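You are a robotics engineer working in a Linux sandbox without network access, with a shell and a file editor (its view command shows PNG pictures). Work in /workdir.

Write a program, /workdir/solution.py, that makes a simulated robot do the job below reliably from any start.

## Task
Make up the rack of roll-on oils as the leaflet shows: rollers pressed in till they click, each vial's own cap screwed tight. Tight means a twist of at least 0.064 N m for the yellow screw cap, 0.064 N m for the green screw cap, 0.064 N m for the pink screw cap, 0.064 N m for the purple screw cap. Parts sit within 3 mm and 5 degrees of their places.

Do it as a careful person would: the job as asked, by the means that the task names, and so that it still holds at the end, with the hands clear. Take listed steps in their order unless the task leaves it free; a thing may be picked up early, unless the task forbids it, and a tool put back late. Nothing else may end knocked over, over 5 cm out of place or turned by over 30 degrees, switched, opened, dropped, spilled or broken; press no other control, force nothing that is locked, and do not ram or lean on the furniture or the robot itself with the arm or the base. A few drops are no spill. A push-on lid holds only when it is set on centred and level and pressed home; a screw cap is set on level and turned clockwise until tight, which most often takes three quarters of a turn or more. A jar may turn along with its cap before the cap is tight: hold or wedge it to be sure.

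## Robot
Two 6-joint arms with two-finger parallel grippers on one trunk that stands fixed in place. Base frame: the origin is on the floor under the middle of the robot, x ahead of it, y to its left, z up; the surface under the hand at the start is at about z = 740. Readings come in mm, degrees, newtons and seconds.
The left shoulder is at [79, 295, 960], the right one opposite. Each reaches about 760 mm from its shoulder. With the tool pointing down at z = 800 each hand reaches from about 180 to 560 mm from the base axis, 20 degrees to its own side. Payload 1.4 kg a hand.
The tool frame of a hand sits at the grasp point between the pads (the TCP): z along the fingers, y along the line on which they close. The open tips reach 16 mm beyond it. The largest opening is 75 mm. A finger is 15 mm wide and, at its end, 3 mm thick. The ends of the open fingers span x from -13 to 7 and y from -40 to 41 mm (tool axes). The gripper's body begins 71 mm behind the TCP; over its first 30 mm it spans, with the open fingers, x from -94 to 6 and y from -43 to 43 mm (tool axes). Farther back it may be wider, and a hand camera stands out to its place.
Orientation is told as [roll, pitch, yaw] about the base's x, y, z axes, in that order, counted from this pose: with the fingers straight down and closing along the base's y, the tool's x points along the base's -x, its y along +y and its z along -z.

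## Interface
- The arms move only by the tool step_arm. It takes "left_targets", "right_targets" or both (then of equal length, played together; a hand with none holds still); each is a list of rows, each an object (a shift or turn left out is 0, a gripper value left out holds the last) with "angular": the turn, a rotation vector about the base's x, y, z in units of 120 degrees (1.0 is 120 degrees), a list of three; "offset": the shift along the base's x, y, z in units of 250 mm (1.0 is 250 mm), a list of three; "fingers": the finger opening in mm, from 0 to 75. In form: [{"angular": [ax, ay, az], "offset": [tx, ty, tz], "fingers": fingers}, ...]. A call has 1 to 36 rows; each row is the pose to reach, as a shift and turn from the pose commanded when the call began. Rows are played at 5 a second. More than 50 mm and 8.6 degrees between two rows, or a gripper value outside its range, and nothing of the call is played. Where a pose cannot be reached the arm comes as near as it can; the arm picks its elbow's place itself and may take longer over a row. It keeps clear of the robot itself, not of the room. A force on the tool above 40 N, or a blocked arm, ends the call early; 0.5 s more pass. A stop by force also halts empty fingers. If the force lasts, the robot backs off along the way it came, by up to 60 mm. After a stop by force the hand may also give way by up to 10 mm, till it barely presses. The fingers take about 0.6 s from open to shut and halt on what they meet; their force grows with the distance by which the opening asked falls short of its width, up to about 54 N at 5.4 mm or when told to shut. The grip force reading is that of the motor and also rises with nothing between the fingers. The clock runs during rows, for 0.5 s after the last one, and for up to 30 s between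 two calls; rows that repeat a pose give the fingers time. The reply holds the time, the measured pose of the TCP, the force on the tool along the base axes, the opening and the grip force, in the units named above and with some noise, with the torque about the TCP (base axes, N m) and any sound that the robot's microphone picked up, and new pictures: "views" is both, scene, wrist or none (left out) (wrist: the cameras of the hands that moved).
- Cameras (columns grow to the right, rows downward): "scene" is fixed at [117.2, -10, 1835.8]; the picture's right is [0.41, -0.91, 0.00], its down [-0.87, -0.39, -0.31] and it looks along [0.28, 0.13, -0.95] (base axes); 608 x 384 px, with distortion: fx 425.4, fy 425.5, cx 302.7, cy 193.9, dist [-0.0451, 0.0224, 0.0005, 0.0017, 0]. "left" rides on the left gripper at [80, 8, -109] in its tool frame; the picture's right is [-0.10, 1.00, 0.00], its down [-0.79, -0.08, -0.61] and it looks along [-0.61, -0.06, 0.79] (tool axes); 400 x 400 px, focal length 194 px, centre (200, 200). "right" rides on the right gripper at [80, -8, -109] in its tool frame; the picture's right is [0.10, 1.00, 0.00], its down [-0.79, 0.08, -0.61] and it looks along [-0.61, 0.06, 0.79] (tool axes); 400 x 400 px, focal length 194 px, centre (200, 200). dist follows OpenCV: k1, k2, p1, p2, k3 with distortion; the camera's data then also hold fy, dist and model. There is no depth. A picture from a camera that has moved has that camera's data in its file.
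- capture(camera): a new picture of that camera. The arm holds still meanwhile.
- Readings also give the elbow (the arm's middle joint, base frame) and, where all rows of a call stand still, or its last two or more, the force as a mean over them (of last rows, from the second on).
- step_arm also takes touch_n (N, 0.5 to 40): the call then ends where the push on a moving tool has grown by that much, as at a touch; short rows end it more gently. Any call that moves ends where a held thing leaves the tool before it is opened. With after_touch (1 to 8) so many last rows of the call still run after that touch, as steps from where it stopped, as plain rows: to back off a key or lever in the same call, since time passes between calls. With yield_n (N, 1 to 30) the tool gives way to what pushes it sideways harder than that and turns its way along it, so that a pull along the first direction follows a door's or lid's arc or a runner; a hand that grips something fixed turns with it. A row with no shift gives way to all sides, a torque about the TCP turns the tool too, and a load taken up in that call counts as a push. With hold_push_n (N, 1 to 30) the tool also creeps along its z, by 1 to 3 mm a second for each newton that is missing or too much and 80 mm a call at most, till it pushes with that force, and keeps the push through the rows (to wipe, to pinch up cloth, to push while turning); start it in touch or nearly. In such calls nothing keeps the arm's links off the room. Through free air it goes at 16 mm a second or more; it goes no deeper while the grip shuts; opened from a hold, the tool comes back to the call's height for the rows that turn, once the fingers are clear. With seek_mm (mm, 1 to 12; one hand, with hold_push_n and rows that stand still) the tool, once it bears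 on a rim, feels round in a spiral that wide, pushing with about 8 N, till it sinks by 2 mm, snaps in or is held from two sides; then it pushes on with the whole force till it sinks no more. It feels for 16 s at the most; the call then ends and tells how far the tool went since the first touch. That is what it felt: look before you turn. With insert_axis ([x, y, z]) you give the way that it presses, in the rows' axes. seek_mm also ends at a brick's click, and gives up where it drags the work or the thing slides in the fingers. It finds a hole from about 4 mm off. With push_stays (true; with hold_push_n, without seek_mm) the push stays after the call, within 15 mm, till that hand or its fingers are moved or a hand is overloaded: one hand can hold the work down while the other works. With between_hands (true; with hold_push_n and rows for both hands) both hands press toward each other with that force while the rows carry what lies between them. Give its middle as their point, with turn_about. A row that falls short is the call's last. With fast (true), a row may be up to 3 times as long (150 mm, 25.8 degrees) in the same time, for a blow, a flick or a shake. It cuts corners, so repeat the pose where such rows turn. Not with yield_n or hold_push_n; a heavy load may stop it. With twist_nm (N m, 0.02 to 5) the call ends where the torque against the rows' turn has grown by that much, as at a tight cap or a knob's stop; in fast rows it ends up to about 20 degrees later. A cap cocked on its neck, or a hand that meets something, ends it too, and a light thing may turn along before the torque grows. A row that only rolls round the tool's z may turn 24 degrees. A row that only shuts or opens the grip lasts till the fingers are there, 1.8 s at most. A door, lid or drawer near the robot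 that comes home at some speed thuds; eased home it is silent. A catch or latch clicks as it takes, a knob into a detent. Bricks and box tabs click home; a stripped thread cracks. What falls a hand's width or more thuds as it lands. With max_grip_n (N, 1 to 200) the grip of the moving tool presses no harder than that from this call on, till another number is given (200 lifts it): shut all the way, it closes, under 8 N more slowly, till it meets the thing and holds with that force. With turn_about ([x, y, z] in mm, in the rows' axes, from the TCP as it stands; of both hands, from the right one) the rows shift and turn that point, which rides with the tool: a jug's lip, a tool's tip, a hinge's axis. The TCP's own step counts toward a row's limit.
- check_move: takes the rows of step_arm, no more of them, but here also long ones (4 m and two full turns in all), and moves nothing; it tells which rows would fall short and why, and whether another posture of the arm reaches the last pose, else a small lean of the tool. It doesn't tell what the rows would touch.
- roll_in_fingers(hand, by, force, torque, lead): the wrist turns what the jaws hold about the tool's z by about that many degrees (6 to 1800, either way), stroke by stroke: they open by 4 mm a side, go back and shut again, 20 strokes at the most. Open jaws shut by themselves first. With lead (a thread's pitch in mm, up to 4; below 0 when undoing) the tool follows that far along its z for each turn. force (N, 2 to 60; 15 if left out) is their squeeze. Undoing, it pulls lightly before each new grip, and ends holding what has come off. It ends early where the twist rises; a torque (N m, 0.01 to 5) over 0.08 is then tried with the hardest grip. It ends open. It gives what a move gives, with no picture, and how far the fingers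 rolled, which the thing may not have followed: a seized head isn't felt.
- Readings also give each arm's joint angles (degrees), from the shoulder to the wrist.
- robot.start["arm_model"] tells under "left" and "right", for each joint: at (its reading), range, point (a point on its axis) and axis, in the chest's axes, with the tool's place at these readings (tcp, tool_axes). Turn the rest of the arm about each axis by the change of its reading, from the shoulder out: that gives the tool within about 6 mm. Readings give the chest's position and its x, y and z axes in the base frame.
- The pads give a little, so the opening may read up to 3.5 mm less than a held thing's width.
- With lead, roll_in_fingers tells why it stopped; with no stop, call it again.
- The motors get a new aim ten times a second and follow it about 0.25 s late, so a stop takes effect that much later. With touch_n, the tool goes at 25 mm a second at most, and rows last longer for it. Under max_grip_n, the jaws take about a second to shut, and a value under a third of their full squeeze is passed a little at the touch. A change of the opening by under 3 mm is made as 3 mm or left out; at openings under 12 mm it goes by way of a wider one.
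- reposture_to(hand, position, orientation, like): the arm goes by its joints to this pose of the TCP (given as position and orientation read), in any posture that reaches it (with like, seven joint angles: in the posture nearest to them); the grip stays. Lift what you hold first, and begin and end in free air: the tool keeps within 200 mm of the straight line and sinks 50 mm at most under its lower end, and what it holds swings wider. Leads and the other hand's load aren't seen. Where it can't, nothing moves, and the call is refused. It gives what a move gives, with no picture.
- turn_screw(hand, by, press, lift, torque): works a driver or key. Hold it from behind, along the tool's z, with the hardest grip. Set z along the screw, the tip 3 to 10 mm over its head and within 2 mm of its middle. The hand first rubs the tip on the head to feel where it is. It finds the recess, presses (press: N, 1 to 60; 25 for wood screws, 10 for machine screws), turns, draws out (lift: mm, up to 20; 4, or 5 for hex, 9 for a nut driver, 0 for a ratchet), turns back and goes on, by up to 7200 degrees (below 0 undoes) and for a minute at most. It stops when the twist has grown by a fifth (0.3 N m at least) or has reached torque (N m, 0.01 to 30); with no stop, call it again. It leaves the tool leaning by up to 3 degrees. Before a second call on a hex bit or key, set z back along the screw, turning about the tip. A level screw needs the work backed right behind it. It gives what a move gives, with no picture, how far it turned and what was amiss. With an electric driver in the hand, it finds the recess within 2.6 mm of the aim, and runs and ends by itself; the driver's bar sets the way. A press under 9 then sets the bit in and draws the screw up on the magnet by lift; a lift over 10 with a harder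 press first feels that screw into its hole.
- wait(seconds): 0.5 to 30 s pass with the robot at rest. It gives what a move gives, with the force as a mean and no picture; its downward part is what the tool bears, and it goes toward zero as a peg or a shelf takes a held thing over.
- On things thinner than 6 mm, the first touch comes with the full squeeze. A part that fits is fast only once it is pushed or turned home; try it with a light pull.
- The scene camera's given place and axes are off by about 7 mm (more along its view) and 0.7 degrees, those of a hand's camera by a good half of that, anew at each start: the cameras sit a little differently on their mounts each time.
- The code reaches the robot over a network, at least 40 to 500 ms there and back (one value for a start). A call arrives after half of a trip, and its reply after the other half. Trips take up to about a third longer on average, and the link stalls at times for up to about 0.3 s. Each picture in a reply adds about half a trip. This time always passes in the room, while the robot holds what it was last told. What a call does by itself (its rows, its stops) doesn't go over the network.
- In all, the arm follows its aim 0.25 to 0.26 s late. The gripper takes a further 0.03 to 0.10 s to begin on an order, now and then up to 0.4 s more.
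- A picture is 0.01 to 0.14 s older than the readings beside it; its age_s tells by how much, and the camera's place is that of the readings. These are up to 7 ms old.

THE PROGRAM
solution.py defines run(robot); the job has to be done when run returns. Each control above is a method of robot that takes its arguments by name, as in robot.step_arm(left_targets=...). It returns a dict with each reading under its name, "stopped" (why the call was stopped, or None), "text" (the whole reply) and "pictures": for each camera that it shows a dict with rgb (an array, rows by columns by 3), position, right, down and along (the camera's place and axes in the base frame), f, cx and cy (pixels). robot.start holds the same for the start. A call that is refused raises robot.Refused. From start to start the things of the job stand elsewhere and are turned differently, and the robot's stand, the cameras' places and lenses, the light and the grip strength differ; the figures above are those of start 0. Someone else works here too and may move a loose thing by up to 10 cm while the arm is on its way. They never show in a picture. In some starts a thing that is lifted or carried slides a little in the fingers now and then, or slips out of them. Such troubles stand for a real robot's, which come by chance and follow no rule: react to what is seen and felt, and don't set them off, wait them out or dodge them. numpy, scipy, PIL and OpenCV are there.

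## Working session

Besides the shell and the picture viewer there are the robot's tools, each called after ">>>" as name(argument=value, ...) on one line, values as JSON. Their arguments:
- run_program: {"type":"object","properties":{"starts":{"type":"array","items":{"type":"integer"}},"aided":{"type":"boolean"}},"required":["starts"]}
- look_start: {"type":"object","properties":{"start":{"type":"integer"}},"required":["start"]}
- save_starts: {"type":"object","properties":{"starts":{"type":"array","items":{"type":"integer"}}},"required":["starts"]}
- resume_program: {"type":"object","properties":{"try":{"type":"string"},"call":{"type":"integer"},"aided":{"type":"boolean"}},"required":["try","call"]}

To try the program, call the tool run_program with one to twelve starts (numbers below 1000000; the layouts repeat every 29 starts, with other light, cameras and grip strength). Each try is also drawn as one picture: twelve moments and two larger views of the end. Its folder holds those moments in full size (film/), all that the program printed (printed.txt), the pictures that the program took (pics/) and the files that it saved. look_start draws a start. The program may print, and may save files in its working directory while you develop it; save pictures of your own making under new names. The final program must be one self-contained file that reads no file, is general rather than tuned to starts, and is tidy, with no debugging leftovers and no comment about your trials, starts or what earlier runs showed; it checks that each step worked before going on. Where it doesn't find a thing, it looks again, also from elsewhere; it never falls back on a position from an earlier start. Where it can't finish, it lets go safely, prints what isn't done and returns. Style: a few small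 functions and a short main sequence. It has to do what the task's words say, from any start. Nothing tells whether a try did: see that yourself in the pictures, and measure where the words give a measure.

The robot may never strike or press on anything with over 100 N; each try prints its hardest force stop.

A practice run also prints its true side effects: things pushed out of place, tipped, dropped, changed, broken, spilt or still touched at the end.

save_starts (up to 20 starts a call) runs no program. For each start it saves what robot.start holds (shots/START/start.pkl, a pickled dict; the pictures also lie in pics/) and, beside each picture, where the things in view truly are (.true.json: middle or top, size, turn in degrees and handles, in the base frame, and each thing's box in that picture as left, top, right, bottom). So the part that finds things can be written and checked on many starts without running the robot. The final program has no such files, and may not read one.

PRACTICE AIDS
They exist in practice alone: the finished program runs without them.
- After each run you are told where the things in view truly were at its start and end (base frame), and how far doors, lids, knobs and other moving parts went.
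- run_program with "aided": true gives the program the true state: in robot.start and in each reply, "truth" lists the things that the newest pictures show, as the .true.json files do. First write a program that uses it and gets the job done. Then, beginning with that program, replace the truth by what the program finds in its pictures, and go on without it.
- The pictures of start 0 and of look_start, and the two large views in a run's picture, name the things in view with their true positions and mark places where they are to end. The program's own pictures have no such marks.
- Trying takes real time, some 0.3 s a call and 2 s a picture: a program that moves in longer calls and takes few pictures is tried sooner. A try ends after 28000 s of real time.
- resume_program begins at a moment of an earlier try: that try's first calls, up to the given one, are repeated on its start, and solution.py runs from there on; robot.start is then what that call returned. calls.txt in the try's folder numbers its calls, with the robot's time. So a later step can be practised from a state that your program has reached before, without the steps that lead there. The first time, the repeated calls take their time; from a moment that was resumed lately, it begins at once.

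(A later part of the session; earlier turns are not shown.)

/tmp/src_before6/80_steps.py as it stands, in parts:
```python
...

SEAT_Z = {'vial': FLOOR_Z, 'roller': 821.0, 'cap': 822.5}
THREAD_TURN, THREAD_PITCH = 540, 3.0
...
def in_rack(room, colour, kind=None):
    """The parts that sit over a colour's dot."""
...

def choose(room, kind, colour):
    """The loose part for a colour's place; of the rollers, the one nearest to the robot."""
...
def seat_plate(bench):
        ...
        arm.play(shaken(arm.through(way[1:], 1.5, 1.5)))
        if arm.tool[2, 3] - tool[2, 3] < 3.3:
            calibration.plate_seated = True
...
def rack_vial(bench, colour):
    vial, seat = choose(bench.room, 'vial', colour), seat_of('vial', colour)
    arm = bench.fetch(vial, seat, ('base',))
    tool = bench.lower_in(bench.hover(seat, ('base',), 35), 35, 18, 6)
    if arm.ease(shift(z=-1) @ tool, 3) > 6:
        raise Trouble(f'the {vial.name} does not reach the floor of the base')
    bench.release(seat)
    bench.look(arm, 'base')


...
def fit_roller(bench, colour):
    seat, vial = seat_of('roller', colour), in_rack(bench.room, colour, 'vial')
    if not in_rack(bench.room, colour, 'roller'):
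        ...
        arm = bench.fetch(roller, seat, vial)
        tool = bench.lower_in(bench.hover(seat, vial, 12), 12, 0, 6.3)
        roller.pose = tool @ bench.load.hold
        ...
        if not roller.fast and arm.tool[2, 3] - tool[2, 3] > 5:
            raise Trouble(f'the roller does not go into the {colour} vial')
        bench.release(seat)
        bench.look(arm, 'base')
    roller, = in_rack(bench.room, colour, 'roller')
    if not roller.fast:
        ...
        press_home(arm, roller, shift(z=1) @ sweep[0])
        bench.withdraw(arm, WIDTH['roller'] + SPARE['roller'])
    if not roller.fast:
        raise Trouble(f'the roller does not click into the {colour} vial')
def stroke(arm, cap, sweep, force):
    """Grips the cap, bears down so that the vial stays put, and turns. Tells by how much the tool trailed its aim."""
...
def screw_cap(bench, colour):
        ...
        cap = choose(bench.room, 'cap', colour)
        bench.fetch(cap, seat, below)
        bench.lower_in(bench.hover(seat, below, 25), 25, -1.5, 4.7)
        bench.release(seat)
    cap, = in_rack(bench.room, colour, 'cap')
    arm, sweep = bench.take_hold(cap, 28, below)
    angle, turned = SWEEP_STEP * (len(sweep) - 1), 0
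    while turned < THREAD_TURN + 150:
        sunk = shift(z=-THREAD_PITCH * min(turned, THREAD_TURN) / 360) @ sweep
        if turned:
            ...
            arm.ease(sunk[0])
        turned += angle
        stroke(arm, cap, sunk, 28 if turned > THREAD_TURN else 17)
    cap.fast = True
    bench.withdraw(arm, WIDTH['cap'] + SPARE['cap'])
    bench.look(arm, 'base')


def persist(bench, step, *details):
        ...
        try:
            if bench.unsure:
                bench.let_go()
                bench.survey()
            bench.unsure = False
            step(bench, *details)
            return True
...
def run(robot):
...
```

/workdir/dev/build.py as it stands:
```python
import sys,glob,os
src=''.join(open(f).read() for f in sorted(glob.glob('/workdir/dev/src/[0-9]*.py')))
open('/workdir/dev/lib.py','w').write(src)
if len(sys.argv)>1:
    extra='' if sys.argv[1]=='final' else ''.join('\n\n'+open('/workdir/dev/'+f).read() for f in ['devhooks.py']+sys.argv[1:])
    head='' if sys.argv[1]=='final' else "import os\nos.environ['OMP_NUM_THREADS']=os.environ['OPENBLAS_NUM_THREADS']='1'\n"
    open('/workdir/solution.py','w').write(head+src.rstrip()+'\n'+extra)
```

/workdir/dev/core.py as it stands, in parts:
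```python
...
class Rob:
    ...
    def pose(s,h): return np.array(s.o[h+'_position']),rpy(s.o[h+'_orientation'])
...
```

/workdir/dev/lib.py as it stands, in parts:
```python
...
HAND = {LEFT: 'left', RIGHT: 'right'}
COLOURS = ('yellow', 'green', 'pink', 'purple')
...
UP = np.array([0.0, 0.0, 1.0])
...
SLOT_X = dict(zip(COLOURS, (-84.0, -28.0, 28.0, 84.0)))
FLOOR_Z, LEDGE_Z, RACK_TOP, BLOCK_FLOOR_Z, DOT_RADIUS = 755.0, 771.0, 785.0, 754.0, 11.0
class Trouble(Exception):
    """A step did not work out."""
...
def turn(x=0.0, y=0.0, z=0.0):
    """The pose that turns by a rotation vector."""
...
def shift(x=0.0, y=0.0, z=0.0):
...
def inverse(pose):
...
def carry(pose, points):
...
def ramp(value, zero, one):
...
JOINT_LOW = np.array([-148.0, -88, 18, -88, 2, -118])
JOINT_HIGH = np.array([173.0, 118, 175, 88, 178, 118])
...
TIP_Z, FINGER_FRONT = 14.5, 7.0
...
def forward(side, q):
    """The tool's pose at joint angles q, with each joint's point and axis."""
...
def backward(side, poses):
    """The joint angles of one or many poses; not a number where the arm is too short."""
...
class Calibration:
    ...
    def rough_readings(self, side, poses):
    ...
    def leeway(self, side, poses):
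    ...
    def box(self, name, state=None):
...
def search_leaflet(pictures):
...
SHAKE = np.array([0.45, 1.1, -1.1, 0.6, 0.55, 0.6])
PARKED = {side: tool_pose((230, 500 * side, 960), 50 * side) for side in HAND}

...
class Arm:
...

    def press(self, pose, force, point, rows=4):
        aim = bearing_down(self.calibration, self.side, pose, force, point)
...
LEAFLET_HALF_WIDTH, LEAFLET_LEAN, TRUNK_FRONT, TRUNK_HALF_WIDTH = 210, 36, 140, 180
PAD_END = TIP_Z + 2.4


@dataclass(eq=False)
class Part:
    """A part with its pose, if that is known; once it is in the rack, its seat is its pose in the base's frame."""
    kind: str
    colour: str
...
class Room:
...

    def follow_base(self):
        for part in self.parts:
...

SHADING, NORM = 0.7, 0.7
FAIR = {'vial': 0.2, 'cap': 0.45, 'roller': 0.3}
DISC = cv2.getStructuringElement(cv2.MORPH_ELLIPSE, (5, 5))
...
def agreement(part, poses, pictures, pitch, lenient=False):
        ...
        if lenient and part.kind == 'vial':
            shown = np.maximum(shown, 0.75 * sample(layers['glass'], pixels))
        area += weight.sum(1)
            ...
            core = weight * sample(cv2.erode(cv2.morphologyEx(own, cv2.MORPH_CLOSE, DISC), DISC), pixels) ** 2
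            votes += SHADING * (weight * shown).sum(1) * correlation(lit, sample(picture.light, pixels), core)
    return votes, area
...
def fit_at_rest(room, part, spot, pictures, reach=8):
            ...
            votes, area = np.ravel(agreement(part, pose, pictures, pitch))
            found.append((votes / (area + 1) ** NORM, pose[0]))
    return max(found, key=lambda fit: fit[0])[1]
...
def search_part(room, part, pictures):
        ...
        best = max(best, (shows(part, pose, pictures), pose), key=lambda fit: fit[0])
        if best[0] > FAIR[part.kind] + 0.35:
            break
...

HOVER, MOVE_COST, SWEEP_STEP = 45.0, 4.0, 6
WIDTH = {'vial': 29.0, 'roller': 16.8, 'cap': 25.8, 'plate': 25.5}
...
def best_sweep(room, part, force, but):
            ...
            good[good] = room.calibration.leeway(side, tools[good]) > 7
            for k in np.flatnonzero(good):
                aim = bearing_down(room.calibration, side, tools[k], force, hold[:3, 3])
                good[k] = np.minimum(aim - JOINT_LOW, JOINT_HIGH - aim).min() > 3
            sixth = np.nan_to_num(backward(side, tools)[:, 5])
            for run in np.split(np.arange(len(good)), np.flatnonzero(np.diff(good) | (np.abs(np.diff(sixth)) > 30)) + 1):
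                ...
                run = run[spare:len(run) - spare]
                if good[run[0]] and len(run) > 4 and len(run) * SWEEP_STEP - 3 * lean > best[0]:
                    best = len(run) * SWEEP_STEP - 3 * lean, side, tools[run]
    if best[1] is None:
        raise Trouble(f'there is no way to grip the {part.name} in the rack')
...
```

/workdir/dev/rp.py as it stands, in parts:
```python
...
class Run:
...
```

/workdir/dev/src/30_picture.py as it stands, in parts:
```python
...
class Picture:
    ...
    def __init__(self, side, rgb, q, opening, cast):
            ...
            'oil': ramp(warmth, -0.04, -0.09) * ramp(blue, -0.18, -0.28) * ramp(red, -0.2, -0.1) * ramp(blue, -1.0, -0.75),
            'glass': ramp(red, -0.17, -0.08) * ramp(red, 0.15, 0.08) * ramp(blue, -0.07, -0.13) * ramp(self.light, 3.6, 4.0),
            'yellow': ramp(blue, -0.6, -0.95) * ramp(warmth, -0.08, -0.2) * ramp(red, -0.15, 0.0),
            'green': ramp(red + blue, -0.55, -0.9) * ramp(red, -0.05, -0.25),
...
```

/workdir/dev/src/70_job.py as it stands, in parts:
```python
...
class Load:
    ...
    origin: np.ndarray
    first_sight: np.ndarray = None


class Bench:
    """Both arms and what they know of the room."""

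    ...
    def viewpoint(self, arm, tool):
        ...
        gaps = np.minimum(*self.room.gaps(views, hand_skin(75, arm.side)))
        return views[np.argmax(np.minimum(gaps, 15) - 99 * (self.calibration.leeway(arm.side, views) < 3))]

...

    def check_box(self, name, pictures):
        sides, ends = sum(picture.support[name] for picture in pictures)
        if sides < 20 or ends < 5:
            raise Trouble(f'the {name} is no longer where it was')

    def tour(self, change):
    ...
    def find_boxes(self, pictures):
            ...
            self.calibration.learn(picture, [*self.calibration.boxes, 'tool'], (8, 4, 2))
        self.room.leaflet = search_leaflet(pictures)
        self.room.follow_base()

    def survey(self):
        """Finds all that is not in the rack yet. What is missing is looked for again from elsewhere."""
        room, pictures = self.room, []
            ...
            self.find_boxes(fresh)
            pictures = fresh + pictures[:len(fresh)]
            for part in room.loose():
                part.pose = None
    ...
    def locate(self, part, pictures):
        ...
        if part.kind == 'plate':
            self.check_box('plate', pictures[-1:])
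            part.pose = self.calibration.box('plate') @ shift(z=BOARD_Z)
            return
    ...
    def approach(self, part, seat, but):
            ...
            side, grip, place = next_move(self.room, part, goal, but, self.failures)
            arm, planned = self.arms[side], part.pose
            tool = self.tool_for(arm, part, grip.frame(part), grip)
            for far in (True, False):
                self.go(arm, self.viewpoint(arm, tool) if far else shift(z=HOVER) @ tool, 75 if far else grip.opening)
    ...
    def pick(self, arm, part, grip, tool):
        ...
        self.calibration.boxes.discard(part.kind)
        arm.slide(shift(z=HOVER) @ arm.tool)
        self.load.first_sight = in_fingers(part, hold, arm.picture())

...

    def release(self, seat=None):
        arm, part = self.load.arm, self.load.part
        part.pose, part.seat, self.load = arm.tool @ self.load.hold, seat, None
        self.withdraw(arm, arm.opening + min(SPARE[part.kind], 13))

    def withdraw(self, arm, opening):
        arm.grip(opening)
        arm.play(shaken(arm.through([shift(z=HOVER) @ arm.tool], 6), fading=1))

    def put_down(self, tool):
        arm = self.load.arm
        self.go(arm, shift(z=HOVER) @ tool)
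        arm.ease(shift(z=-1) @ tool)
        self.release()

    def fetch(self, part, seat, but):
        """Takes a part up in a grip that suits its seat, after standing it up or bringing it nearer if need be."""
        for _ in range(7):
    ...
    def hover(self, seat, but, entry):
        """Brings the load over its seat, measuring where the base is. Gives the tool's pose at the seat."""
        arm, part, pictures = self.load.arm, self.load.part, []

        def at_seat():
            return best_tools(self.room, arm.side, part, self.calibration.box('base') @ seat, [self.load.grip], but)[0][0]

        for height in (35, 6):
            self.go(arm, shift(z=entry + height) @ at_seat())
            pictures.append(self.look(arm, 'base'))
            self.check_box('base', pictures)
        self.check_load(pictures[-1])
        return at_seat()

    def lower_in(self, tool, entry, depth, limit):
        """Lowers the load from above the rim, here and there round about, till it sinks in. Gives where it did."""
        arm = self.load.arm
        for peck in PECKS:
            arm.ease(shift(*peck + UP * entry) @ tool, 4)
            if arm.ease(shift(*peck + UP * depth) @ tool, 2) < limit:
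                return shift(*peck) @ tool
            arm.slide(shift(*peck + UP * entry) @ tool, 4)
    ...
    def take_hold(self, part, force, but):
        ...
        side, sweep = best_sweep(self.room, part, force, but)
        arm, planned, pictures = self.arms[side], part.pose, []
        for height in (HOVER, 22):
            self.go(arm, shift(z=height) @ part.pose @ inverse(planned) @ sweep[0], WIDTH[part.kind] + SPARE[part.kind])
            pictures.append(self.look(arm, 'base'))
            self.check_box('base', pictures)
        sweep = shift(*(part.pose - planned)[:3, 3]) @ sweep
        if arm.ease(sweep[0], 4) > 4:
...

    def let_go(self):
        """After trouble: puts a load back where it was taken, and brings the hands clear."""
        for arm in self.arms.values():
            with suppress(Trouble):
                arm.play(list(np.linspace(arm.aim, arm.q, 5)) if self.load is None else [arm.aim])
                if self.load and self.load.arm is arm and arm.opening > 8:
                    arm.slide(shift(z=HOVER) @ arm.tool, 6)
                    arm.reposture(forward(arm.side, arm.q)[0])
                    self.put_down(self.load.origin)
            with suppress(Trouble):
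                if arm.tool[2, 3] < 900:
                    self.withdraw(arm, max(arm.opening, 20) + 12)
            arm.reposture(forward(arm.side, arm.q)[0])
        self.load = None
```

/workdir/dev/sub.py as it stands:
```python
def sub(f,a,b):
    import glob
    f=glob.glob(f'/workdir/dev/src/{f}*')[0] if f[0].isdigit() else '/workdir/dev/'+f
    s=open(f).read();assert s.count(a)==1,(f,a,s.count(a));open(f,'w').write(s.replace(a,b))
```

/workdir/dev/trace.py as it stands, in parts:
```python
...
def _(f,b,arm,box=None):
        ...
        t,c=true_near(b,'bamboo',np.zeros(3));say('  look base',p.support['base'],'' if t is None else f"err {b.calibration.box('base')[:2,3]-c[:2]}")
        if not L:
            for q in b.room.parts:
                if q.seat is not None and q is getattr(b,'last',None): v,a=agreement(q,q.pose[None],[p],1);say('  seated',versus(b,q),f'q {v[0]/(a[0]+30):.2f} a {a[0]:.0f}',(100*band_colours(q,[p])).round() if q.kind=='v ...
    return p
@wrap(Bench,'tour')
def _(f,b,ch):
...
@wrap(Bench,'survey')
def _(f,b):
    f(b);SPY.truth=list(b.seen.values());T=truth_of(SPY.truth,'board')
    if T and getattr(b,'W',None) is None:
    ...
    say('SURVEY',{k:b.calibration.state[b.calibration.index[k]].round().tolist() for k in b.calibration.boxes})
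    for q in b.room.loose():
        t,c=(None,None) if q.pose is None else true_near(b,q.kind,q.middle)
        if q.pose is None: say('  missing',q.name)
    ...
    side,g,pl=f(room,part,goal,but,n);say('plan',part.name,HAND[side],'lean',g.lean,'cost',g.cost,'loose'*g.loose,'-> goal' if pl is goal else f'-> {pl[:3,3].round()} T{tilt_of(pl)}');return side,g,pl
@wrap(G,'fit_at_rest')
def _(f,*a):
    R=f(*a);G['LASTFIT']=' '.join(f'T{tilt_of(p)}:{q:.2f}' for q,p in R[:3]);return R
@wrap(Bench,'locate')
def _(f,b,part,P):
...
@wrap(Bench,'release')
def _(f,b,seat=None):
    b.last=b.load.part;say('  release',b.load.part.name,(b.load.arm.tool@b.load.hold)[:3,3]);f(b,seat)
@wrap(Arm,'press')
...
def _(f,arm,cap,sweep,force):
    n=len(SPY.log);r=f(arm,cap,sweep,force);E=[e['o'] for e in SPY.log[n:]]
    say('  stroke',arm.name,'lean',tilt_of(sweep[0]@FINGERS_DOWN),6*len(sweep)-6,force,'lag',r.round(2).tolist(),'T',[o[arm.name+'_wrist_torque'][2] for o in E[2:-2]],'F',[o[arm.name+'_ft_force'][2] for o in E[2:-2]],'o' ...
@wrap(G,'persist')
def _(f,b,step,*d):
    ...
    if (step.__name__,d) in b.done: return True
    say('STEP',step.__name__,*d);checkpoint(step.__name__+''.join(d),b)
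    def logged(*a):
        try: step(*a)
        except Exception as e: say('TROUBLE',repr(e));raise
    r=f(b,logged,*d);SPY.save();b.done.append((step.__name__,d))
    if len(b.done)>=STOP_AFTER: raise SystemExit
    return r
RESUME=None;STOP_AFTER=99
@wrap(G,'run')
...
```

View /workdir/view/a.png

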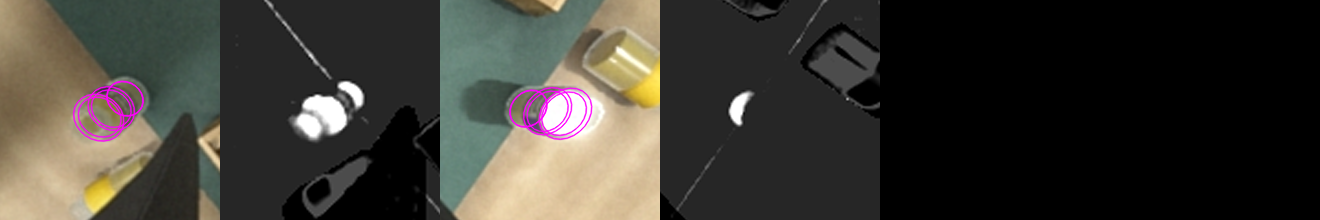

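```bash
cd /workdir/dev; cat > /tmp/e.py <<'E'
import sys;sys.path.insert(0,'/workdir/dev')
from sub import sub
sub('30_',"""            'glass': ramp(red, -0.17, -0.08) * ramp(red, 0.15, 0.08) * ramp(blue, -0.07, -0.13) * ramp(self.light, 3.6, 4.0),
""","""            'pale': ramp(red, -0.17, -0.08) * ramp(red, 0.15, 0.08) * ramp(blue, -0.07, -0.13) * ramp(self.light, 3.6, 4.0),
            'glare': ramp(self.light, 5.35, 5.5),
""")
sub('65_',"np.maximum(shown, 0.75 * sample(layers['glass'], pixels))","np.maximum(shown, 0.75 * sample(np.maximum(layers['pale'], layers['glare']), pixels))")
sub('65_',"FAIR = {'vial': 0.2,","FAIR = {'vial': 0.1,")
sub('65_',"""        if best[0] > FAIR[part.kind] + 0.35:""","""        if best[0] > max(FAIR[part.kind] + 0.35, 0.5):""")
sub('65_',"""SHADING, NORM = 0.7, 0.7
FAIR""","""# How well pictures must agree with a loose part, and with one in the rack.
IN_SEAT = -0.25
FAIR""")
sub('65_',"votes += SHADING * (weight","votes += 0.7 * (weight")
sub('65_',"(area + 1) ** NORM","(area + 1) ** 0.7")

# planning
sub('68_',"""            for k in np.flatnonzero(good):
                aim = bearing_down(room.calibration, side, tools[k], force, hold[:3, 3])
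                good[k] = np.minimum(aim - JOINT_LOW, JOINT_HIGH - aim).min() > 3
""","""            lack = np.zeros(len(tools))
            for k in np.flatnonzero(good):
                aim = bearing_down(room.calibration, side, tools[k], force, hold[:3, 3])
                good[k] = np.minimum(aim - JOINT_LOW, JOINT_HIGH - aim).min() > 3
                lack[k] = max(force - yielding(side, tools[k], hold[:3, 3])[1], 0)
""")
sub('68_',"""                if good[run[0]] and len(run) > 4 and len(run) * SWEEP_STEP - 3 * lean > best[0]:
                    best = len(run) * SWEEP_STEP - 3 * lean, side, tools[run]
""","""                merit = len(run) * SWEEP_STEP - 3 * lean - 8 * lack[run].mean()
                if good[run[0]] and len(run) > 4 and merit > best[0]:
                    best = merit, side, tools[run]
""")

# executor
sub('70_',"""    \"\"\"A part in an arm's fingers: its pose in the tool's frame, and the tool's pose when it was taken.\"\"\"""",
"""    \"\"\"A part in an arm's fingers: its pose in the tool's frame, the tool's pose when it was taken, and the seat that it is in.\"\"\"""")
sub('70_',"""    first_sight: np.ndarray = None
""","""    first_sight: np.ndarray = None
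    seat: np.ndarray = None
""")
sub('70_',"""        return views[np.argmax(np.minimum(gaps, 15) - 99 * (self.calibration.leeway(arm.side, views) < 3))]""",
"""        leeway = self.calibration.leeway(arm.side, views)
        return views[np.argmax(np.minimum(gaps, 15) + np.minimum(leeway, 10) - 99 * (leeway < 3))]""")
sub('70_',"""    def check_box(self, name, pictures):
        sides, ends = sum(picture.support[name] for picture in pictures)
        if sides < 20 or ends < 5:
            raise Trouble(f'the {name} is no longer where it was')
""","""    def close_in(self, arm, at_base, heights, fingers=None):
        \"\"\"Comes down over a pose that goes with the base, measuring the base on the way. Gives the last picture.\"\"\"
        pictures = []
        for height in heights:
            self.go(arm, shift(z=height) @ at_base(), fingers)
            pictures.append(self.look(arm, 'base'))
            if not in_place('base', pictures):
                self.go(arm, self.viewpoint(arm, shift(z=height - HOVER) @ at_base()))
                pictures.append(self.look(arm, 'base'))
            if not in_place('base', pictures):
                raise Trouble('the base is no longer where it was')
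        return pictures[-1]
""")
sub('70_',"""class Bench:
""","""def in_place(box, pictures):
    \"\"\"Whether pictures have shown a box's sides and ends where they are thought to be.\"\"\"
    sides, ends = sum(picture.support[box] for picture in pictures)
    return sides >= 15 and ends >= 5


class Bench:
""")
sub('70_',"""            self.check_box('plate', pictures[-1:])
            part.pose""","""            if not in_place('plate', pictures[-1:]):
                raise Trouble('the plate is no longer where it was')
            part.pose""")
sub('70_',"""    def survey(self):
""","""    def review_rack(self, pictures):
        \"\"\"Sees for each dot whether the part that is next in turn sits there.\"\"\"
        for colour in COLOURS:
            for kind in SEAT_Z:
                part = next(part for part in (*self.room.over(colour, kind), *self.room.loose(kind)) if part.colour in (colour, 'white'))
                if not part.fast:
                    seat = seat_of(kind, colour)
                    part.seat = seat if shows(part, self.calibration.box('base') @ seat, pictures) > IN_SEAT else None
                    break
        self.room.follow_base()

    def survey(self):
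""")
sub('70_',"""        self.room.leaflet = search_leaflet(pictures)
        self.room.follow_base()
""","""        self.room.leaflet = search_leaflet(pictures)
""")
sub('70_',"""            pictures = fresh + pictures[:len(fresh)]
""","""            if self.calibration.plate_seated:
                self.review_rack(fresh)
            pictures = fresh + pictures[:len(fresh)]
""")
sub('70_',"""    def release(self, seat=None):
        arm, part = self.load.arm, self.load.part
        part.pose, part.seat, self.load = arm.tool @ self.load.hold, seat, None
        self.withdraw(arm, arm.opening + min(SPARE[part.kind], 13))

    def withdraw(self, arm, opening):
        arm.grip(opening)
        arm.play(shaken(arm.through([shift(z=HOVER) @ arm.tool], 6), fading=1))
""","""    def release(self):
        arm, part = self.load.arm, self.load.part
        part.pose, part.seat, self.load = arm.tool @ self.load.hold, self.load.seat, None
        arm.grip(arm.opening + min(SPARE[part.kind], 13))
        arm.rise()

    def confirm(self, arm, part):
        \"\"\"Looks whether a part that was left in the rack is there.\"\"\"
        pictures = [self.look(arm, 'base')]
        if shows(part, part.pose, pictures) < IN_SEAT:
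            raise Trouble(f'the {part.name} is not in its place')
""")
sub('70_',"""        arm.slide(shift(z=HOVER) @ arm.tool)
        self.load.first_sight""","""        arm.rise(12)
        self.load.first_sight""")
sub('70_',"""        arm, part, pictures = self.load.arm, self.load.part, []

        def at_seat():
            return best_tools(self.room, arm.side, part, self.calibration.box('base') @ seat, [self.load.grip], but)[0][0]

        for height in (35, 6):
            self.go(arm, shift(z=entry + height) @ at_seat())
            pictures.append(self.look(arm, 'base'))
            self.check_box('base', pictures)
        self.check_load(pictures[-1])
        return at_seat()

    def lower_in(self, tool, entry, depth, limit):
        \"\"\"Lowers the load from above the rim, here and there round about, till it sinks in. Gives where it did.\"\"\"
        arm = self.load.arm
        for peck in PECKS:
            arm.ease(shift(*peck + UP * entry) @ tool, 4)
            if arm.ease(shift(*peck + UP * depth) @ tool, 2) < limit:
                return""","""        arm, part = self.load.arm, self.load.part

        def at_seat():
            return best_tools(self.room, arm.side, part, self.calibration.box('base') @ seat, [self.load.grip], but)[0][0]

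        self.check_load(self.close_in(arm, at_seat, (entry + 35, entry + 6)))
        return at_seat()

    def lower_in(self, seat, but, entry, depth, limit):
        \"\"\"Lowers the load from above the rim, here and there round about, till it sinks in. Gives the tool's pose at the seat.\"\"\"
        arm, tool = self.load.arm, self.hover(seat, but, entry)
        for peck in PECKS:
            arm.ease(shift(*peck + UP * entry) @ tool, 4)
            if arm.ease(shift(*peck + UP * depth) @ tool, 2) < limit:
                self.load.seat = seat
                return""")
sub('70_',"""        arm, planned, pictures = self.arms[side], part.pose, []
        for height in (HOVER, 22):
            self.go(arm, shift(z=height) @ part.pose @ inverse(planned) @ sweep[0], WIDTH[part.kind] + SPARE[part.kind])
            pictures.append(self.look(arm, 'base'))
            self.check_box('base', pictures)
        sweep""","""        arm, planned = self.arms[side], part.pose
        self.close_in(arm, lambda: shift(*(part.pose - planned)[:3, 3]) @ sweep[0], (HOVER, 22), WIDTH[part.kind] + SPARE[part.kind])
        sweep""")
s=open('/workdir/dev/src/70_job.py').read();k=s.index("    def let_go(self):")
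s=s[:k]+'''    def let_go(self):
        """After trouble: eases off, leaves a load in its seat or puts it back where it was taken, and lifts the hands clear."""
        for arm in self.arms.values():
            with suppress(Trouble):
                arm.play(list(np.linspace(arm.aim, arm.q, 5)))
            mine = self.load is not None and self.load.arm is arm
            if mine and (self.load.seat is not None or arm.opening < 8):
                self.load.part.seat, self.load, mine = self.load.seat, None, False
            with suppress(Trouble):
                if not mine:
                    arm.grip(max(arm.opening, 20) + 12)
                if arm.tool[2, 3] < 900:
                    arm.rise()
            arm.reposture(forward(arm.side, arm.q)[0])
        if self.load:
            self.put_down(self.load.origin)


'''
open('/workdir/dev/src/70_job.py','w').write(s)
sub('50_',"""    def press(self""","""    def rise(self, step=6):
        \"\"\"Goes straight up to hovering height, or as near to that as the arm reaches.\"\"\"
        poses = np.array([shift(z=share * HOVER) @ self.tool for share in (1, 0.7, 0.4)])
        self.play(shaken(self.through([poses[np.argmax(self.calibration.leeway(self.side, poses) > -3)]], step), fading=1))

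    def press(self""")
sub('50_',"PARKED = {","HOVER = 45.0\nPARKED = {")
sub('68_',"HOVER, MOVE_COST, SWEEP_STEP = 45.0, 4.0, 6","MOVE_COST, SWEEP_STEP = 4.0, 6")
sub('60_',"""    def follow_base(self):""","""    def over(self, colour, kind=None):
        \"\"\"The parts that sit over a colour's dot.\"\"\"
        return tuple(part for part in self.parts if part.seat is not None and kind in (None, part.kind)
                     and part.seat[0, 3] == SLOT_X[colour])

    def follow_base(self):""")
sub('60_',"""PAD_END = TIP_Z + 2.4
""","""PAD_END = TIP_Z + 2.4
SEAT_Z = {'vial': FLOOR_Z, 'roller': 821.0, 'cap': 822.5}


def seat_of(kind, colour):
    return shift(SLOT_X[colour], 0, SEAT_Z[kind])
""")
sub('60_',"""once it is in the rack, its seat is its pose in the base's frame.\"\"\"""","""in the rack, its seat is its pose in the base's frame. It is fast once its step is done.\"\"\"""")

s=open('/workdir/dev/src/80_steps.py').read()
a=s.index("SEAT_Z = {");b=s.index("def choose(")
s=s[:a]+"THREAD_TURN, THREAD_PITCH, TIGHT_LAG = 540, 3.0, 0.75\nTRIES = 7\n\n\n"+s[b:]
s=s.replace("in_rack(bench.room, colour","bench.room.over(colour")
open('/workdir/dev/src/80_steps.py','w').write(s)
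sub('80_',"tool[2, 3] < 3.3:","tool[2, 3] < 2.5:")
sub('80_',"""    vial, seat = choose(bench.room, 'vial', colour), seat_of('vial', colour)
    arm = bench.fetch(vial, seat, ('base',))
    tool = bench.lower_in(bench.hover(seat, ('base',), 35), 35, 18, 6)
    if arm.ease(shift(z=-1) @ tool, 3) > 6:
        raise Trouble(f'the {vial.name} does not reach the floor of the base')
    bench.release(seat)
    bench.look(arm, 'base')
""","""    if not bench.room.over(colour):
        vial, seat = choose(bench.room, 'vial', colour), seat_of('vial', colour)
        arm = bench.fetch(vial, seat, ('base',))
        if arm.ease(shift(z=-1) @ bench.lower_in(seat, ('base',), 35, 18, 6), 3) > 6:
            bench.load.seat = None
            raise Trouble(f'the {vial.name} does not reach the floor of the base')
        bench.release()
        bench.confirm(arm, vial)
    bench.room.over(colour)[0].fast = True
""")
sub('80_',"bench.lower_in(bench.hover(seat, vial, 12), 12, 0, 6.3)","bench.lower_in(seat, vial, 12, 0, 6.3)")
sub('80_',"""            raise Trouble(f'the roller does not go into the {colour} vial')
        bench.release(seat)
        bench.look(arm, 'base')
""","""            bench.load.seat = None
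            raise Trouble(f'the roller does not go into the {colour} vial')
        bench.release()
        bench.confirm(arm, roller)
""")
sub('80_',"""        bench.withdraw(arm, WIDTH['roller'] + SPARE['roller'])
""","""        arm.grip(WIDTH['roller'] + SPARE['roller'])
        arm.rise()
""")
sub('80_',"""        bench.fetch(cap, seat, below)
        bench.lower_in(bench.hover(seat, below, 25), 25, -1.5, 4.7)
        bench.release(seat)
""","""        arm = bench.fetch(cap, seat, below)
        bench.lower_in(seat, below, 25, -1.5, 4.7)
        bench.release()
        bench.confirm(arm, cap)
""")
sub('80_',"""    angle, turned = SWEEP_STEP * (len(sweep) - 1), 0
    while turned < THREAD_TURN + 150:
        sunk""","""    angle = SWEEP_STEP * (len(sweep) - 1)
    for turned in range(0, 2 * THREAD_TURN + 200, angle):
        sunk""")
sub('80_',"""        turned += angle
        stroke(arm, cap, sunk, 28 if turned > THREAD_TURN else 17)
    cap.fast = True
    bench.withdraw(arm, WIDTH['cap'] + SPARE['cap'])
    bench.look(arm, 'base')
""","""        lags = stroke(arm, cap, sunk, 28 if turned + angle > THREAD_TURN else 17)
        if turned + angle >= THREAD_TURN + 120 and lags.mean() > TIGHT_LAG:
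            break
    else:
        raise Trouble(f'the {cap.name} does not get tight')
    arm.rise()
    bench.confirm(arm, cap)
    cap.fast = True
""")
sub('80_',"""    if bench.unsure:
        bench.let_go()
    for arm in bench.arms.values():
        bench.park(arm)
""","""    bench.retire()
""")
sub('70_',"""            self.put_down(self.load.origin)
""","""            self.put_down(self.load.origin)

    def retire(self):
        \"\"\"Brings both hands clear and empty.\"\"\"
        for _ in range(3):
            with suppress(Trouble, self.refused):
                if self.unsure:
                    self.let_go()
                self.unsure = True
                for arm in self.arms.values():
                    self.park(arm)
                return
""")
E
python3 /tmp/e.py; python3 build.py; cat src/80_steps.py | sed -n '35,150p'
```

```text
            calibration.plate_seated = True
            return bench.release()
        arm.slide(shift(z=25) @ arm.tool, 4)
    raise Trouble('the plate does not drop into the base')


def rack_vial(bench, colour):
    if not bench.room.over(colour):
        vial, seat = choose(bench.room, 'vial', colour), seat_of('vial', colour)
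        arm = bench.fetch(vial, seat, ('base',))
        if arm.ease(shift(z=-1) @ bench.lower_in(seat, ('base',), 35, 18, 6), 3) > 6:
            bench.load.seat = None
            raise Trouble(f'the {vial.name} does not reach the floor of the base')
        bench.release()
        bench.confirm(arm, vial)
    bench.room.over(colour)[0].fast = True


def press_home(arm, roller, tool):
    """Presses on the roller in the fingers, ever harder, till it clicks."""
    point, arm.heard = carry(inverse(tool), roller.pose[:3, 3]), ''
    for force in (8, 15, 21, 26):
        clicked = roller.fast
        try:
            arm.press(shift(z=-1) @ tool, force, point)
        finally:
            roller.fast = 'snap' in arm.heard or 'click' in arm.heard
        if clicked:
            break
    arm.press(tool, 1, point, 6)


def fit_roller(bench, colour):
    seat, vial = seat_of('roller', colour), bench.room.over(colour, 'vial')
    if not bench.room.over(colour, 'roller'):
        roller = choose(bench.room, 'roller', colour)
        arm = bench.fetch(roller, seat, vial)
        tool = bench.lower_in(seat, vial, 12, 0, 6.3)
        roller.pose = tool @ bench.load.hold
        press_home(arm, roller, tool)
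        if not roller.fast and arm.tool[2, 3] - tool[2, 3] > 5:
            bench.load.seat = None
            raise Trouble(f'the roller does not go into the {colour} vial')
        bench.release()
        bench.confirm(arm, roller)
    roller, = bench.room.over(colour, 'roller')
    if not roller.fast:
        arm, sweep = bench.take_hold(roller, 26, vial)
        arm.ease(shift(z=3.5) @ sweep[0], 2)
        arm.grip(0, 35, 6)
        press_home(arm, roller, shift(z=1) @ sweep[0])
        arm.grip(WIDTH['roller'] + SPARE['roller'])
        arm.rise()
    if not roller.fast:
        raise Trouble(f'the roller does not click into the {colour} vial')


def stroke(arm, cap, sweep, force):
    """Grips the cap, bears down so that the vial stays put, and turns. Tells by how much the tool trailed its aim."""
    point, lags = carry(inverse(sweep[0]), cap.pose[:3, 3]), []
    arm.grip(0, 50, 6)
    if abs(arm.opening - WIDTH['cap'] + 1) > 3.5:
        raise Trouble(f'the fingers did not close on the {cap.name}')
    arm.press(sweep[0], force, point, 6)
    tools = [shift(z=-THREAD_PITCH * k * SWEEP_STEP / 360) @ tool for k, tool in enumerate(sweep)]
    for part in np.array_split(tools[1:], 3):
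        arm.play(shaken([bearing_down(arm.calibration, arm.side, tool, force, point) for tool in part], 0.3, 2))
        lags.append(turn_between(part[-1], arm.tool)[2])
    arm.press(tools[-1], 0, point, 6)
    arm.grip(WIDTH['cap'] + SPARE['cap'])
    return np.array(lags)


def screw_cap(bench, colour):
    seat, below = seat_of('cap', colour), bench.room.over(colour)
    if not bench.room.over(colour, 'cap'):
        cap = choose(bench.room, 'cap', colour)
        arm = bench.fetch(cap, seat, below)
        bench.lower_in(seat, below, 25, -1.5, 4.7)
        bench.release()
        bench.confirm(arm, cap)
    cap, = bench.room.over(colour, 'cap')
    arm, sweep = bench.take_hold(cap, 28, below)
    angle = SWEEP_STEP * (len(sweep) - 1)
    for turned in range(0, 2 * THREAD_TURN + 200, angle):
        sunk = shift(z=-THREAD_PITCH * min(turned, THREAD_TURN) / 360) @ sweep
        if turned:
            arm.play(arm.through(sunk[::-1], 20, 7))
            arm.ease(sunk[0])
        lags = stroke(arm, cap, sunk, 28 if turned + angle > THREAD_TURN else 17)
        if turned + angle >= THREAD_TURN + 120 and lags.mean() > TIGHT_LAG:
            break
    else:
        raise Trouble(f'the {cap.name} does not get tight')
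    arm.rise()
    bench.confirm(arm, cap)
    cap.fast = True


def persist(bench, step, *details):
    """Does a step; after trouble it lets go, looks the table over and tries again. Tells whether it is done."""
    for bench.failures in range(TRIES):
        try:
            if bench.unsure:
                bench.let_go()
                bench.survey()
            bench.unsure = False
            step(bench, *details)
            return True
        except (Trouble, bench.refused) as trouble:
            print(f'Trouble: {trouble}.')
            bench.unsure = True
    return False


def run(robot):
```

```bash
cd /workdir/dev; cat t28.py | head -30; python3 t34.py "(58,61,62,64,65,66)" > /tmp/o0 & python3 t34.py "(69,74,75,78,82,85)" > /tmp/o1; wait; cut -c1-420 /tmp/o0 /tmp/o1; cat > /tmp/a.py <<'E'
import sys;sys.path.insert(0,'/workdir/dev')
from rp import *
c,room,P,T=survey(85);print([(x['name'][:8],x['centre'],x['tilt'],round(x['yaw'])) for x in T if x['kind']!='vial']);print(room.leaflet[:2,3],c.box('board')[:2,3])
t=max([t for t in T if t['kind']=='roller'],key=lambda t:t['centre'][0])
sheet([cropat(p,t['mid'],130,400)[0] for p in best_views(P,t['mid'],3)],3)
E
python3 /tmp/a.py
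```

```text
from off import *
import json,glob
def layout(n):
    T={}
    for f in glob.glob(f'../shots/{n}/pics/*.true.json')+glob.glob(f'../shots/{n+29}/pics/*.true.json'):
        for t in json.load(open(f))['things']:T.setdefault((t['name'],tuple(np.round(np.array(t['centre'])/12))) if 'insert' in t['name'] else t['name'],t)
    return list(T.values())
def world(n,flip):
    T=layout(n);c=Calibration();room=Room(c);room.parts=[];g=lambda k:[t for t in T if k in t['name']]
    for name in BOXES:
        if g(name) and name!='block' or name=='block' and g('roller block'):t=g(name)[0];c.set_box(name,(*t['centre'][:2],t['yaw']))
    if 'board' not in c.boxes: t=g('plate')[0] if n!=24 else g('base')[0];c.set_box('board',(555 if n==24 else 505,30 if n==24 else 80,-90))
    if 'block' not in c.boxes:x,y,h=c.state[c.index['board']];c.set_box('block',(x+55,y-228,h))
    if g('leaflet'):t=g('leaflet')[0];room.leaflet=shift(*t['centre'][:2])@turn(z=t['yaw'])@shift(y=-96)
    else: room.leaflet=c.box('board')@shift(y=180)
    for t in T:
        for k,key in (('vial','vial'),('cap','cap'),('roller','roller insert')):
            if key in t['name']:
                tilt=t['tilt'] if 20<t['tilt']<80 or t['tilt']>100 else 90*(t['tilt']>45)
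                room.parts.append(Part(k,t['name'].split()[0],shift(*t['centre'])@shift(z=.3)@turn(z=t['yaw']+90+180*flip)@turn(y=tilt)@shift(z=-LENGTH[k]/2)))
    return c,room
def chain(room,part,goal,but,flipcheck):
    s=f'{part.name}{part.middle[:2].round().astype(int).tolist()}T{round(np.degrees(np.arccos(part.pose[2,2])))}:';bad=0
    for k in range(6):
        try: side,g,pl=next_move(room,part,goal,but,0)
        except Trouble: part.pose=goal;return s+' FAIL',99
        c0=best_tools(room,side,part,g.frame(part),[g])[1][0];c1=best_tools(room,side,part,pl,[g],but if pl is goal else ())[1][0];bad=max(bad,c0+g.cost,c1)
        s+=f' {HAND[side][0]}{g.lean}{"L"*g.loose}({c0:.0f},{c1:.0f},{g.cost})';part.pose=pl@inverse(g.frame(part))@part.pose if g.loose else pl
        if pl is goal:break
    if part.kind=='cap':
58 0 23 roller[656, -167]T90: r130(4,1,2) l-45(0,1,2) l10(0,0,0)
61 3 16 roller[670, -6]T90: l-40(5,0,2) l10(0,0,0)
62 4 18 roller[654, -44]T90: l140(3,1,2) r-50(2,1,0) l10(0,0,0)
64 6 18 
65 7 20 roller[693, 125]T90: l50.0L(1,0,6) r90(0,0,0) l50(2,0,0) r20(0,0,0)|purple cap[453, -208]T0: r20(0,0,0) sweep108@20
66 8 14 roller[532, -88]T90: r-70(6,0,2) l50(2,0,0) l10(0,0,0)
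69 11 16 
74 16 13 
75 17 21 roller[699, 123]T135: l45.0L(0,0,0) l140(1,0,2) r50(2,0,0) r20(0,0,0)
78 20 25 
82 24 15 pink cap[564, -253]T0: r20(0,0,0) sweep108@20
85 27 23 roller[700, -40]T0: FAIL|purple cap[445, -263]T0: r20(0,0,0) sweep126@20|pink cap[661, -309]T0: r40(0,0,0) l20(0,0,0) sweep102@20
[('roller i', [698.0, -39.0, 751.0], 0, 179), ('yellow s', [538.0, -167.0, 763.0], 0, 99), ('roller i', [655.0, 51.0, 760.0], 0, -175), ('green sc', [475.0, -132.0, 763.0], 0, 64), ('roller i', [424.0, -120.0, 748.0], 90, -179), ('pink scr', [661.0, -308.0, 763.0], 0, -89), ('roller i', [507.0, -350.0, 748.0], 90, -70), ('purple s', [444.0, -263.0, 763.0], 0, 60)]
[747.  46.] [557.46  28.89]
```

View /workdir/view/a.png

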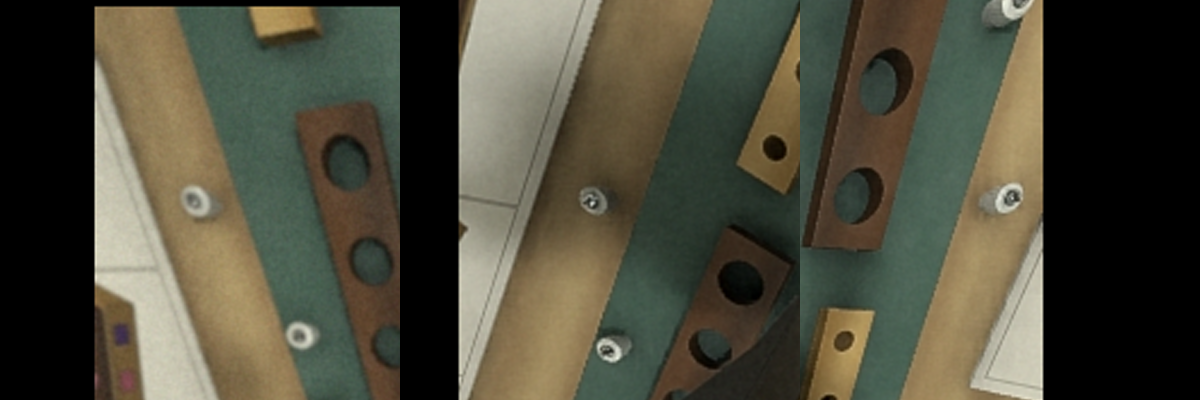

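```bash
cd /workdir/dev; cat > /tmp/a.py <<'E'
import sys;sys.path.insert(0,'/workdir/dev')
sys.argv=['x','()']
from t34 import *
c,room=found(85);part=max([p for p in room.parts if p.kind=='roller'],key=lambda p:p.middle[0]);c.boxes.discard('plate');c.plate_seated=True
for side in HAND:
  print(HAND[side],c.state[c.index[side,'stand']],c.state[c.index[side,'zero']],c.state[c.index[side,'tip']])
  for lean in (35,40,45,50,55,60):
    hold=holding(15.5,3,4,lean);tools=part.pose@np.array([turn(z=a) for a in np.arange(-60,60,3.)])@inverse(hold)
    q=c.rough_readings(side,tools);t=backward(side,tools);k=np.nanargmax(np.nan_to_num(t[:,2],nan=-1));sk=hand_skin(29,side)
    pts=carry(tools[k],sk);g=room.from_ground(pts);th=room.from_things(pts,(part,))
    print('  ',lean,'read',q[k].round(),'true',t[k].round(),'hover elbow',backward(side,shift(z=45)@tools[k])[2].round(),'lee',c.leeway(side,tools[k]).round(),'ground',g.min().round(),sk[g.argmin()].round(),'things',th.min().round(),sk[th.argmin()].round())
E
python3 /tmp/a.py
```

```text
left [13.75  1.49 -3.2   0.35 -1.14  0.  ] [-0.95  0.26 -0.53  2.71 -3.52 -3.47] [ 0.18  0.05 -1.02]
   35 read [ 27.  nan  nan  nan  74. -25.] true [ 25.  nan  nan  nan  71. -30.] hover elbow nan lee -90.0 ground 8.0 [  7. -16.  17.] things 29.0 [-8. 16. 17.]
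   40 read [ 26.  nan  nan  nan  71. -24.] true [ 24.  nan  nan  nan  68. -29.] hover elbow nan lee -90.0 ground 9.0 [  7. -16.  17.] things 29.0 [ 7. 16. 17.]
   45 read [ 25.  nan  nan  nan  69. -23.] true [ 24.  nan  nan  nan  65. -28.] hover elbow nan lee -90.0 ground 9.0 [  7. -17.  10.] things 29.0 [ 7. 16. 17.]
   50 read [ 25.  nan  nan  nan  66. -21.] true [ 23.  nan  nan  nan  62. -26.] hover elbow nan lee -90.0 ground 8.0 [  7. -17.  10.] things 29.0 [ 7. 16. 17.]
   55 read [ 24.  nan  nan  nan  63. -19.] true [ 22.  nan  nan  nan  60. -24.] hover elbow nan lee -90.0 ground -3.0 [ 108.   -6. -119.] things 29.0 [ 7. 16. 17.]
   60 read [30. 80. 44. -6. 95.  5.] true [28. 85. 32.  3. 91.  1.] hover elbow 34.0 lee 8.0 ground -18.0 [ 108.   -6. -119.] things 18.0 [  84.   -9. -138.]
right [-12.92  -1.72  -1.01  -0.17  -1.12  -0.  ] [-0.22  0.03 -0.14 -2.75 -0.37  3.7 ] [ 0.19 -0.11 -0.92]
   35 read [ 27.  nan  nan  nan 125.  83.] true [ 27.  nan  nan  nan 125.  87.] hover elbow nan lee -90.0 ground 8.0 [  7. -16.  17.] things 29.0 [-8. 16. 17.]
   40 read [ 29.  nan  nan  nan 130.  84.] true [ 29.  nan  nan  nan 130.  88.] hover elbow nan lee -90.0 ground 9.0 [  7. -16.  17.] things 29.0 [ 7. 16. 17.]
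   45 read [ 30.  nan  nan  nan 135.  86.] true [ 30.  nan  nan  nan 135.  90.] hover elbow nan lee -90.0 ground 9.0 [  7. -17.  10.] things 29.0 [ 7. 16. 17.]
   50 read [22. nan nan nan 91. -3.] true [22. 80. 36. 14. 91.  1.] hover elbow 34.0 lee -90.0 ground 11.0 [ 7. 14. 17.] things 16.0 [  96.    7. -128.]
   55 read [22. 81. 39.  9. 91. -3.] true [22. 74. 50.  0. 91.  1.] hover elbow 50.0 lee 4.0 ground -3.0 [ 108.    6. -119.] things 13.0 [  84.    9. -138.]
   60 read [22. 77. 51. -4. 91. -3.] true [ 22.  72.  59. -12.  91.   1.] hover elbow 60.0 lee 16.0 ground -18.0 [ 108.    6. -119.] things 13.0 [  84.    9. -138.]
```

```bash
cd /workdir/dev; cat > /tmp/e.py <<'E'
import sys;sys.path.insert(0,'/workdir/dev')
from sub import sub
sub('68_',"""    \"\"\"The ways to take a part so that the fingers' lowest corner lies right below its middle.\"\"\"
    opening = WIDTH[part.kind] + SPARE[part.kind] if part.pose[2, 2] > 0.99 else np.hypot(WIDTH[part.kind], LENGTH[part.kind]) + 9
    ways = []
    for lean in np.arange(0, 61, 2.5):
        for share, cost in ((0.85, 0), (0.65, 1), (0.45, 3), (0.2, 6)):
            depth = share * WIDTH[part.kind] / 2 / (np.cos(np.radians(lean)) + np.sin(np.radians(lean)))
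            ways.append(Grip(holding(0, depth, np.clip(depth, 4, 8), lean), min(opening, 75), lean, cost, True))
""","""    \"\"\"The ways to take a part with the fingers' lowest corner: right below its middle, or higher up if it stands.\"\"\"
    width, stands, ways = WIDTH[part.kind], part.pose[2, 2] > 0.99, []
    opening = width + SPARE[part.kind] if stands else min(np.hypot(width, LENGTH[part.kind]) + 9, 75)
    for lean in (*range(0, 40, 5), *np.arange(40, 61, 1.25)):
        for share, cost in ((0.85, 0), (0.65, 1), (0.45, 3), (0.2, 6)):
            depth = share * width / 2 / (np.cos(np.radians(lean)) + np.sin(np.radians(lean)))
            ways.append(Grip(holding(5.5 * stands, depth, np.clip(depth, 4, 8), lean), opening, lean, cost, True))
""")
sub('68_',"""def tool_costs(room, side, tools, opening, but):""","""def tool_costs(room, side, tools, opening, but, slack=0):""")
sub('68_',"""np.where((leeway > 3) & (tools[:, 2, 2] < -0.4), 8 * ramp(leeway, 18, 3) ** 2, np.inf)""","""np.where((leeway > 3 - slack) & (tools[:, 2, 2] < -0.4), 8 * (np.maximum(18 - leeway, 0) / 15) ** 2, np.inf)""")
sub('68_',"""np.where((ground > 0) & (things > 2), 1.5 * ramp(ground, 3, 0) + 8""","""np.where((ground > -slack) & (things > 2), np.maximum(3 - ground, 0) ** 2 / 6 + 8""")
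sub('68_',"""ways[0].opening, (part, part.kind, *in_block, *but))""","""ways[0].opening, (part, part.kind, *in_block, *but), 3 * ways[0].loose)""")
E
python3 /tmp/e.py; python3 build.py;  python3 t34.py "(65,75)" > /tmp/o0 & python3 t34.py "(85,)" > /tmp/o1; wait; cut -c1-420 /tmp/o0 /tmp/o1
```

```text
65 7 22 roller[693, 125]T90: l46.25L(3,0,1) r90(0,0,0) l55(1,0,0) r20(0,0,0)|purple cap[453, -208]T0: r20(0,0,0) sweep108@20
75 17 22 roller[699, 123]T135: l45.0L(0,0,0) l140(0,0,2) r55(1,0,0) r20(0,0,0)
85 27 24 roller[700, -40]T0: r55.0L(11,0,3) l15(0,0,0)|purple cap[445, -263]T0: r20(0,0,0) sweep126@20|pink cap[661, -309]T0: r40(0,0,0) l20(0,0,0) sweep102@20
```

```bash
cd /workdir/dev; cat > /tmp/e.py <<'E'
import sys;sys.path.insert(0,'/workdir/dev')
from sub import sub
T='trace.py'
sub(T,"""        if not L:
            for q in b.room.parts:
                if q.seat is not None and q is getattr(b,'last',None): v,a=agreement(q,q.pose[None],[p],1);say('  seated',versus(b,q),f'q {v[0]/(a[0]+30):.2f} a {a[0]:.0f}',(100*band_colours(q,[p])).round() if q.kind=='vial' else '')
    return p
""","""    b.lastpic=[p]
    return p
@wrap(Bench,'confirm')
def _(f,b,arm,q):
    try: f(b,arm,q)
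    finally:
        P=b.lastpic;zs=np.arange(-8,6,.5);z=zs[np.argmax(agreement(q,np.array([shift(z=z)@q.pose for z in zs]),P,1)[0])]
        say('  seated',versus(b,q),f'q {shows(q,q.pose,P):.2f} z {z}',(100*band_colours(q,P)).round() if q.kind=='vial' else '')
""")
sub(T,"""@wrap(G,'fit_at_rest')
def _(f,*a):
    R=f(*a);G['LASTFIT']=' '.join(f'T{tilt_of(p)}:{q:.2f}' for q,p in R[:3]);return R
""","""@wrap(G,'shows')
def _(f,*a):
    R=f(*a);G['LASTFIT']=f'q {R:.2f}';return R
""")
sub(T,"""def _(f,b,seat=None):
    b.last=b.load.part;say('  release',b.load.part.name,(b.load.arm.tool@b.load.hold)[:3,3]);f(b,seat)""","""def _(f,b):
    say('  release',b.load.part.name,(b.load.arm.tool@b.load.hold)[:3,3]);f(b)""")
sub(T,"""    n=len(SPY.log);r=f(arm,cap,sweep,force);""","""    n=len(SPY.log);G['ZS']=[];r=f(arm,cap,sweep,force);""")
sub(T,"""'o',E[1][arm.name+'_grip_width']);return r""","""'o',E[1][arm.name+'_grip_width'],'z',np.array(ZS[1:-2])-sweep[0][2,3]);return r
ZS=[]
@wrap(Arm,'play')
def _(f,arm,*a,**k):
    f(arm,*a,**k);ZS.append(arm.tool[2,3])""")
sub(T,"""    say('STEP',step.__name__,*d);checkpoint(step.__name__+''.join(d),b)
    def logged(*a):
        try: step(*a)
        except Exception as e: say('TROUBLE',repr(e));raise
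    r=f(b,logged,*d);SPY.save();""","""    b.lastpic=None;say('STEP',step.__name__,*d);checkpoint(step.__name__+''.join(d),b)
    r=f(b,step,*d);SPY.save();""")
sub(T,"""RESUME=None;STOP_AFTER=99""","""TROUBLES=[];say_out=print
def print(*a,**k):
    say_out(*a,**k)
    if not k and str(a[0]).startswith('Trouble'):
        say('TROUBLE',a[0][9:]);TROUBLES.append(1);SPY.save()
        if len(TROUBLES)>=MAX_TROUBLES or SPY.t>MAX_T: raise SystemExit
RESUME=None;STOP_AFTER=99;MAX_TROUBLES=5;MAX_T=2000""")
sub(T,"""    for q in b.room.loose():
        t,c=""","""    if b.calibration.plate_seated: say('  rack',[' '.join(q.kind+'!'*q.fast for q in b.room.over(c)) for c in COLOURS])
    for q in b.room.loose():
        t,c=""")
E
python3 /tmp/e.py; python3 build.py trace.py; python3 -m pyflakes ../solution.py 2>/dev/null | grep -v "redefinition" | head; python3 -c "import ast;ast.parse(open('/workdir/solution.py').read())"
```

```text
(no output)
```

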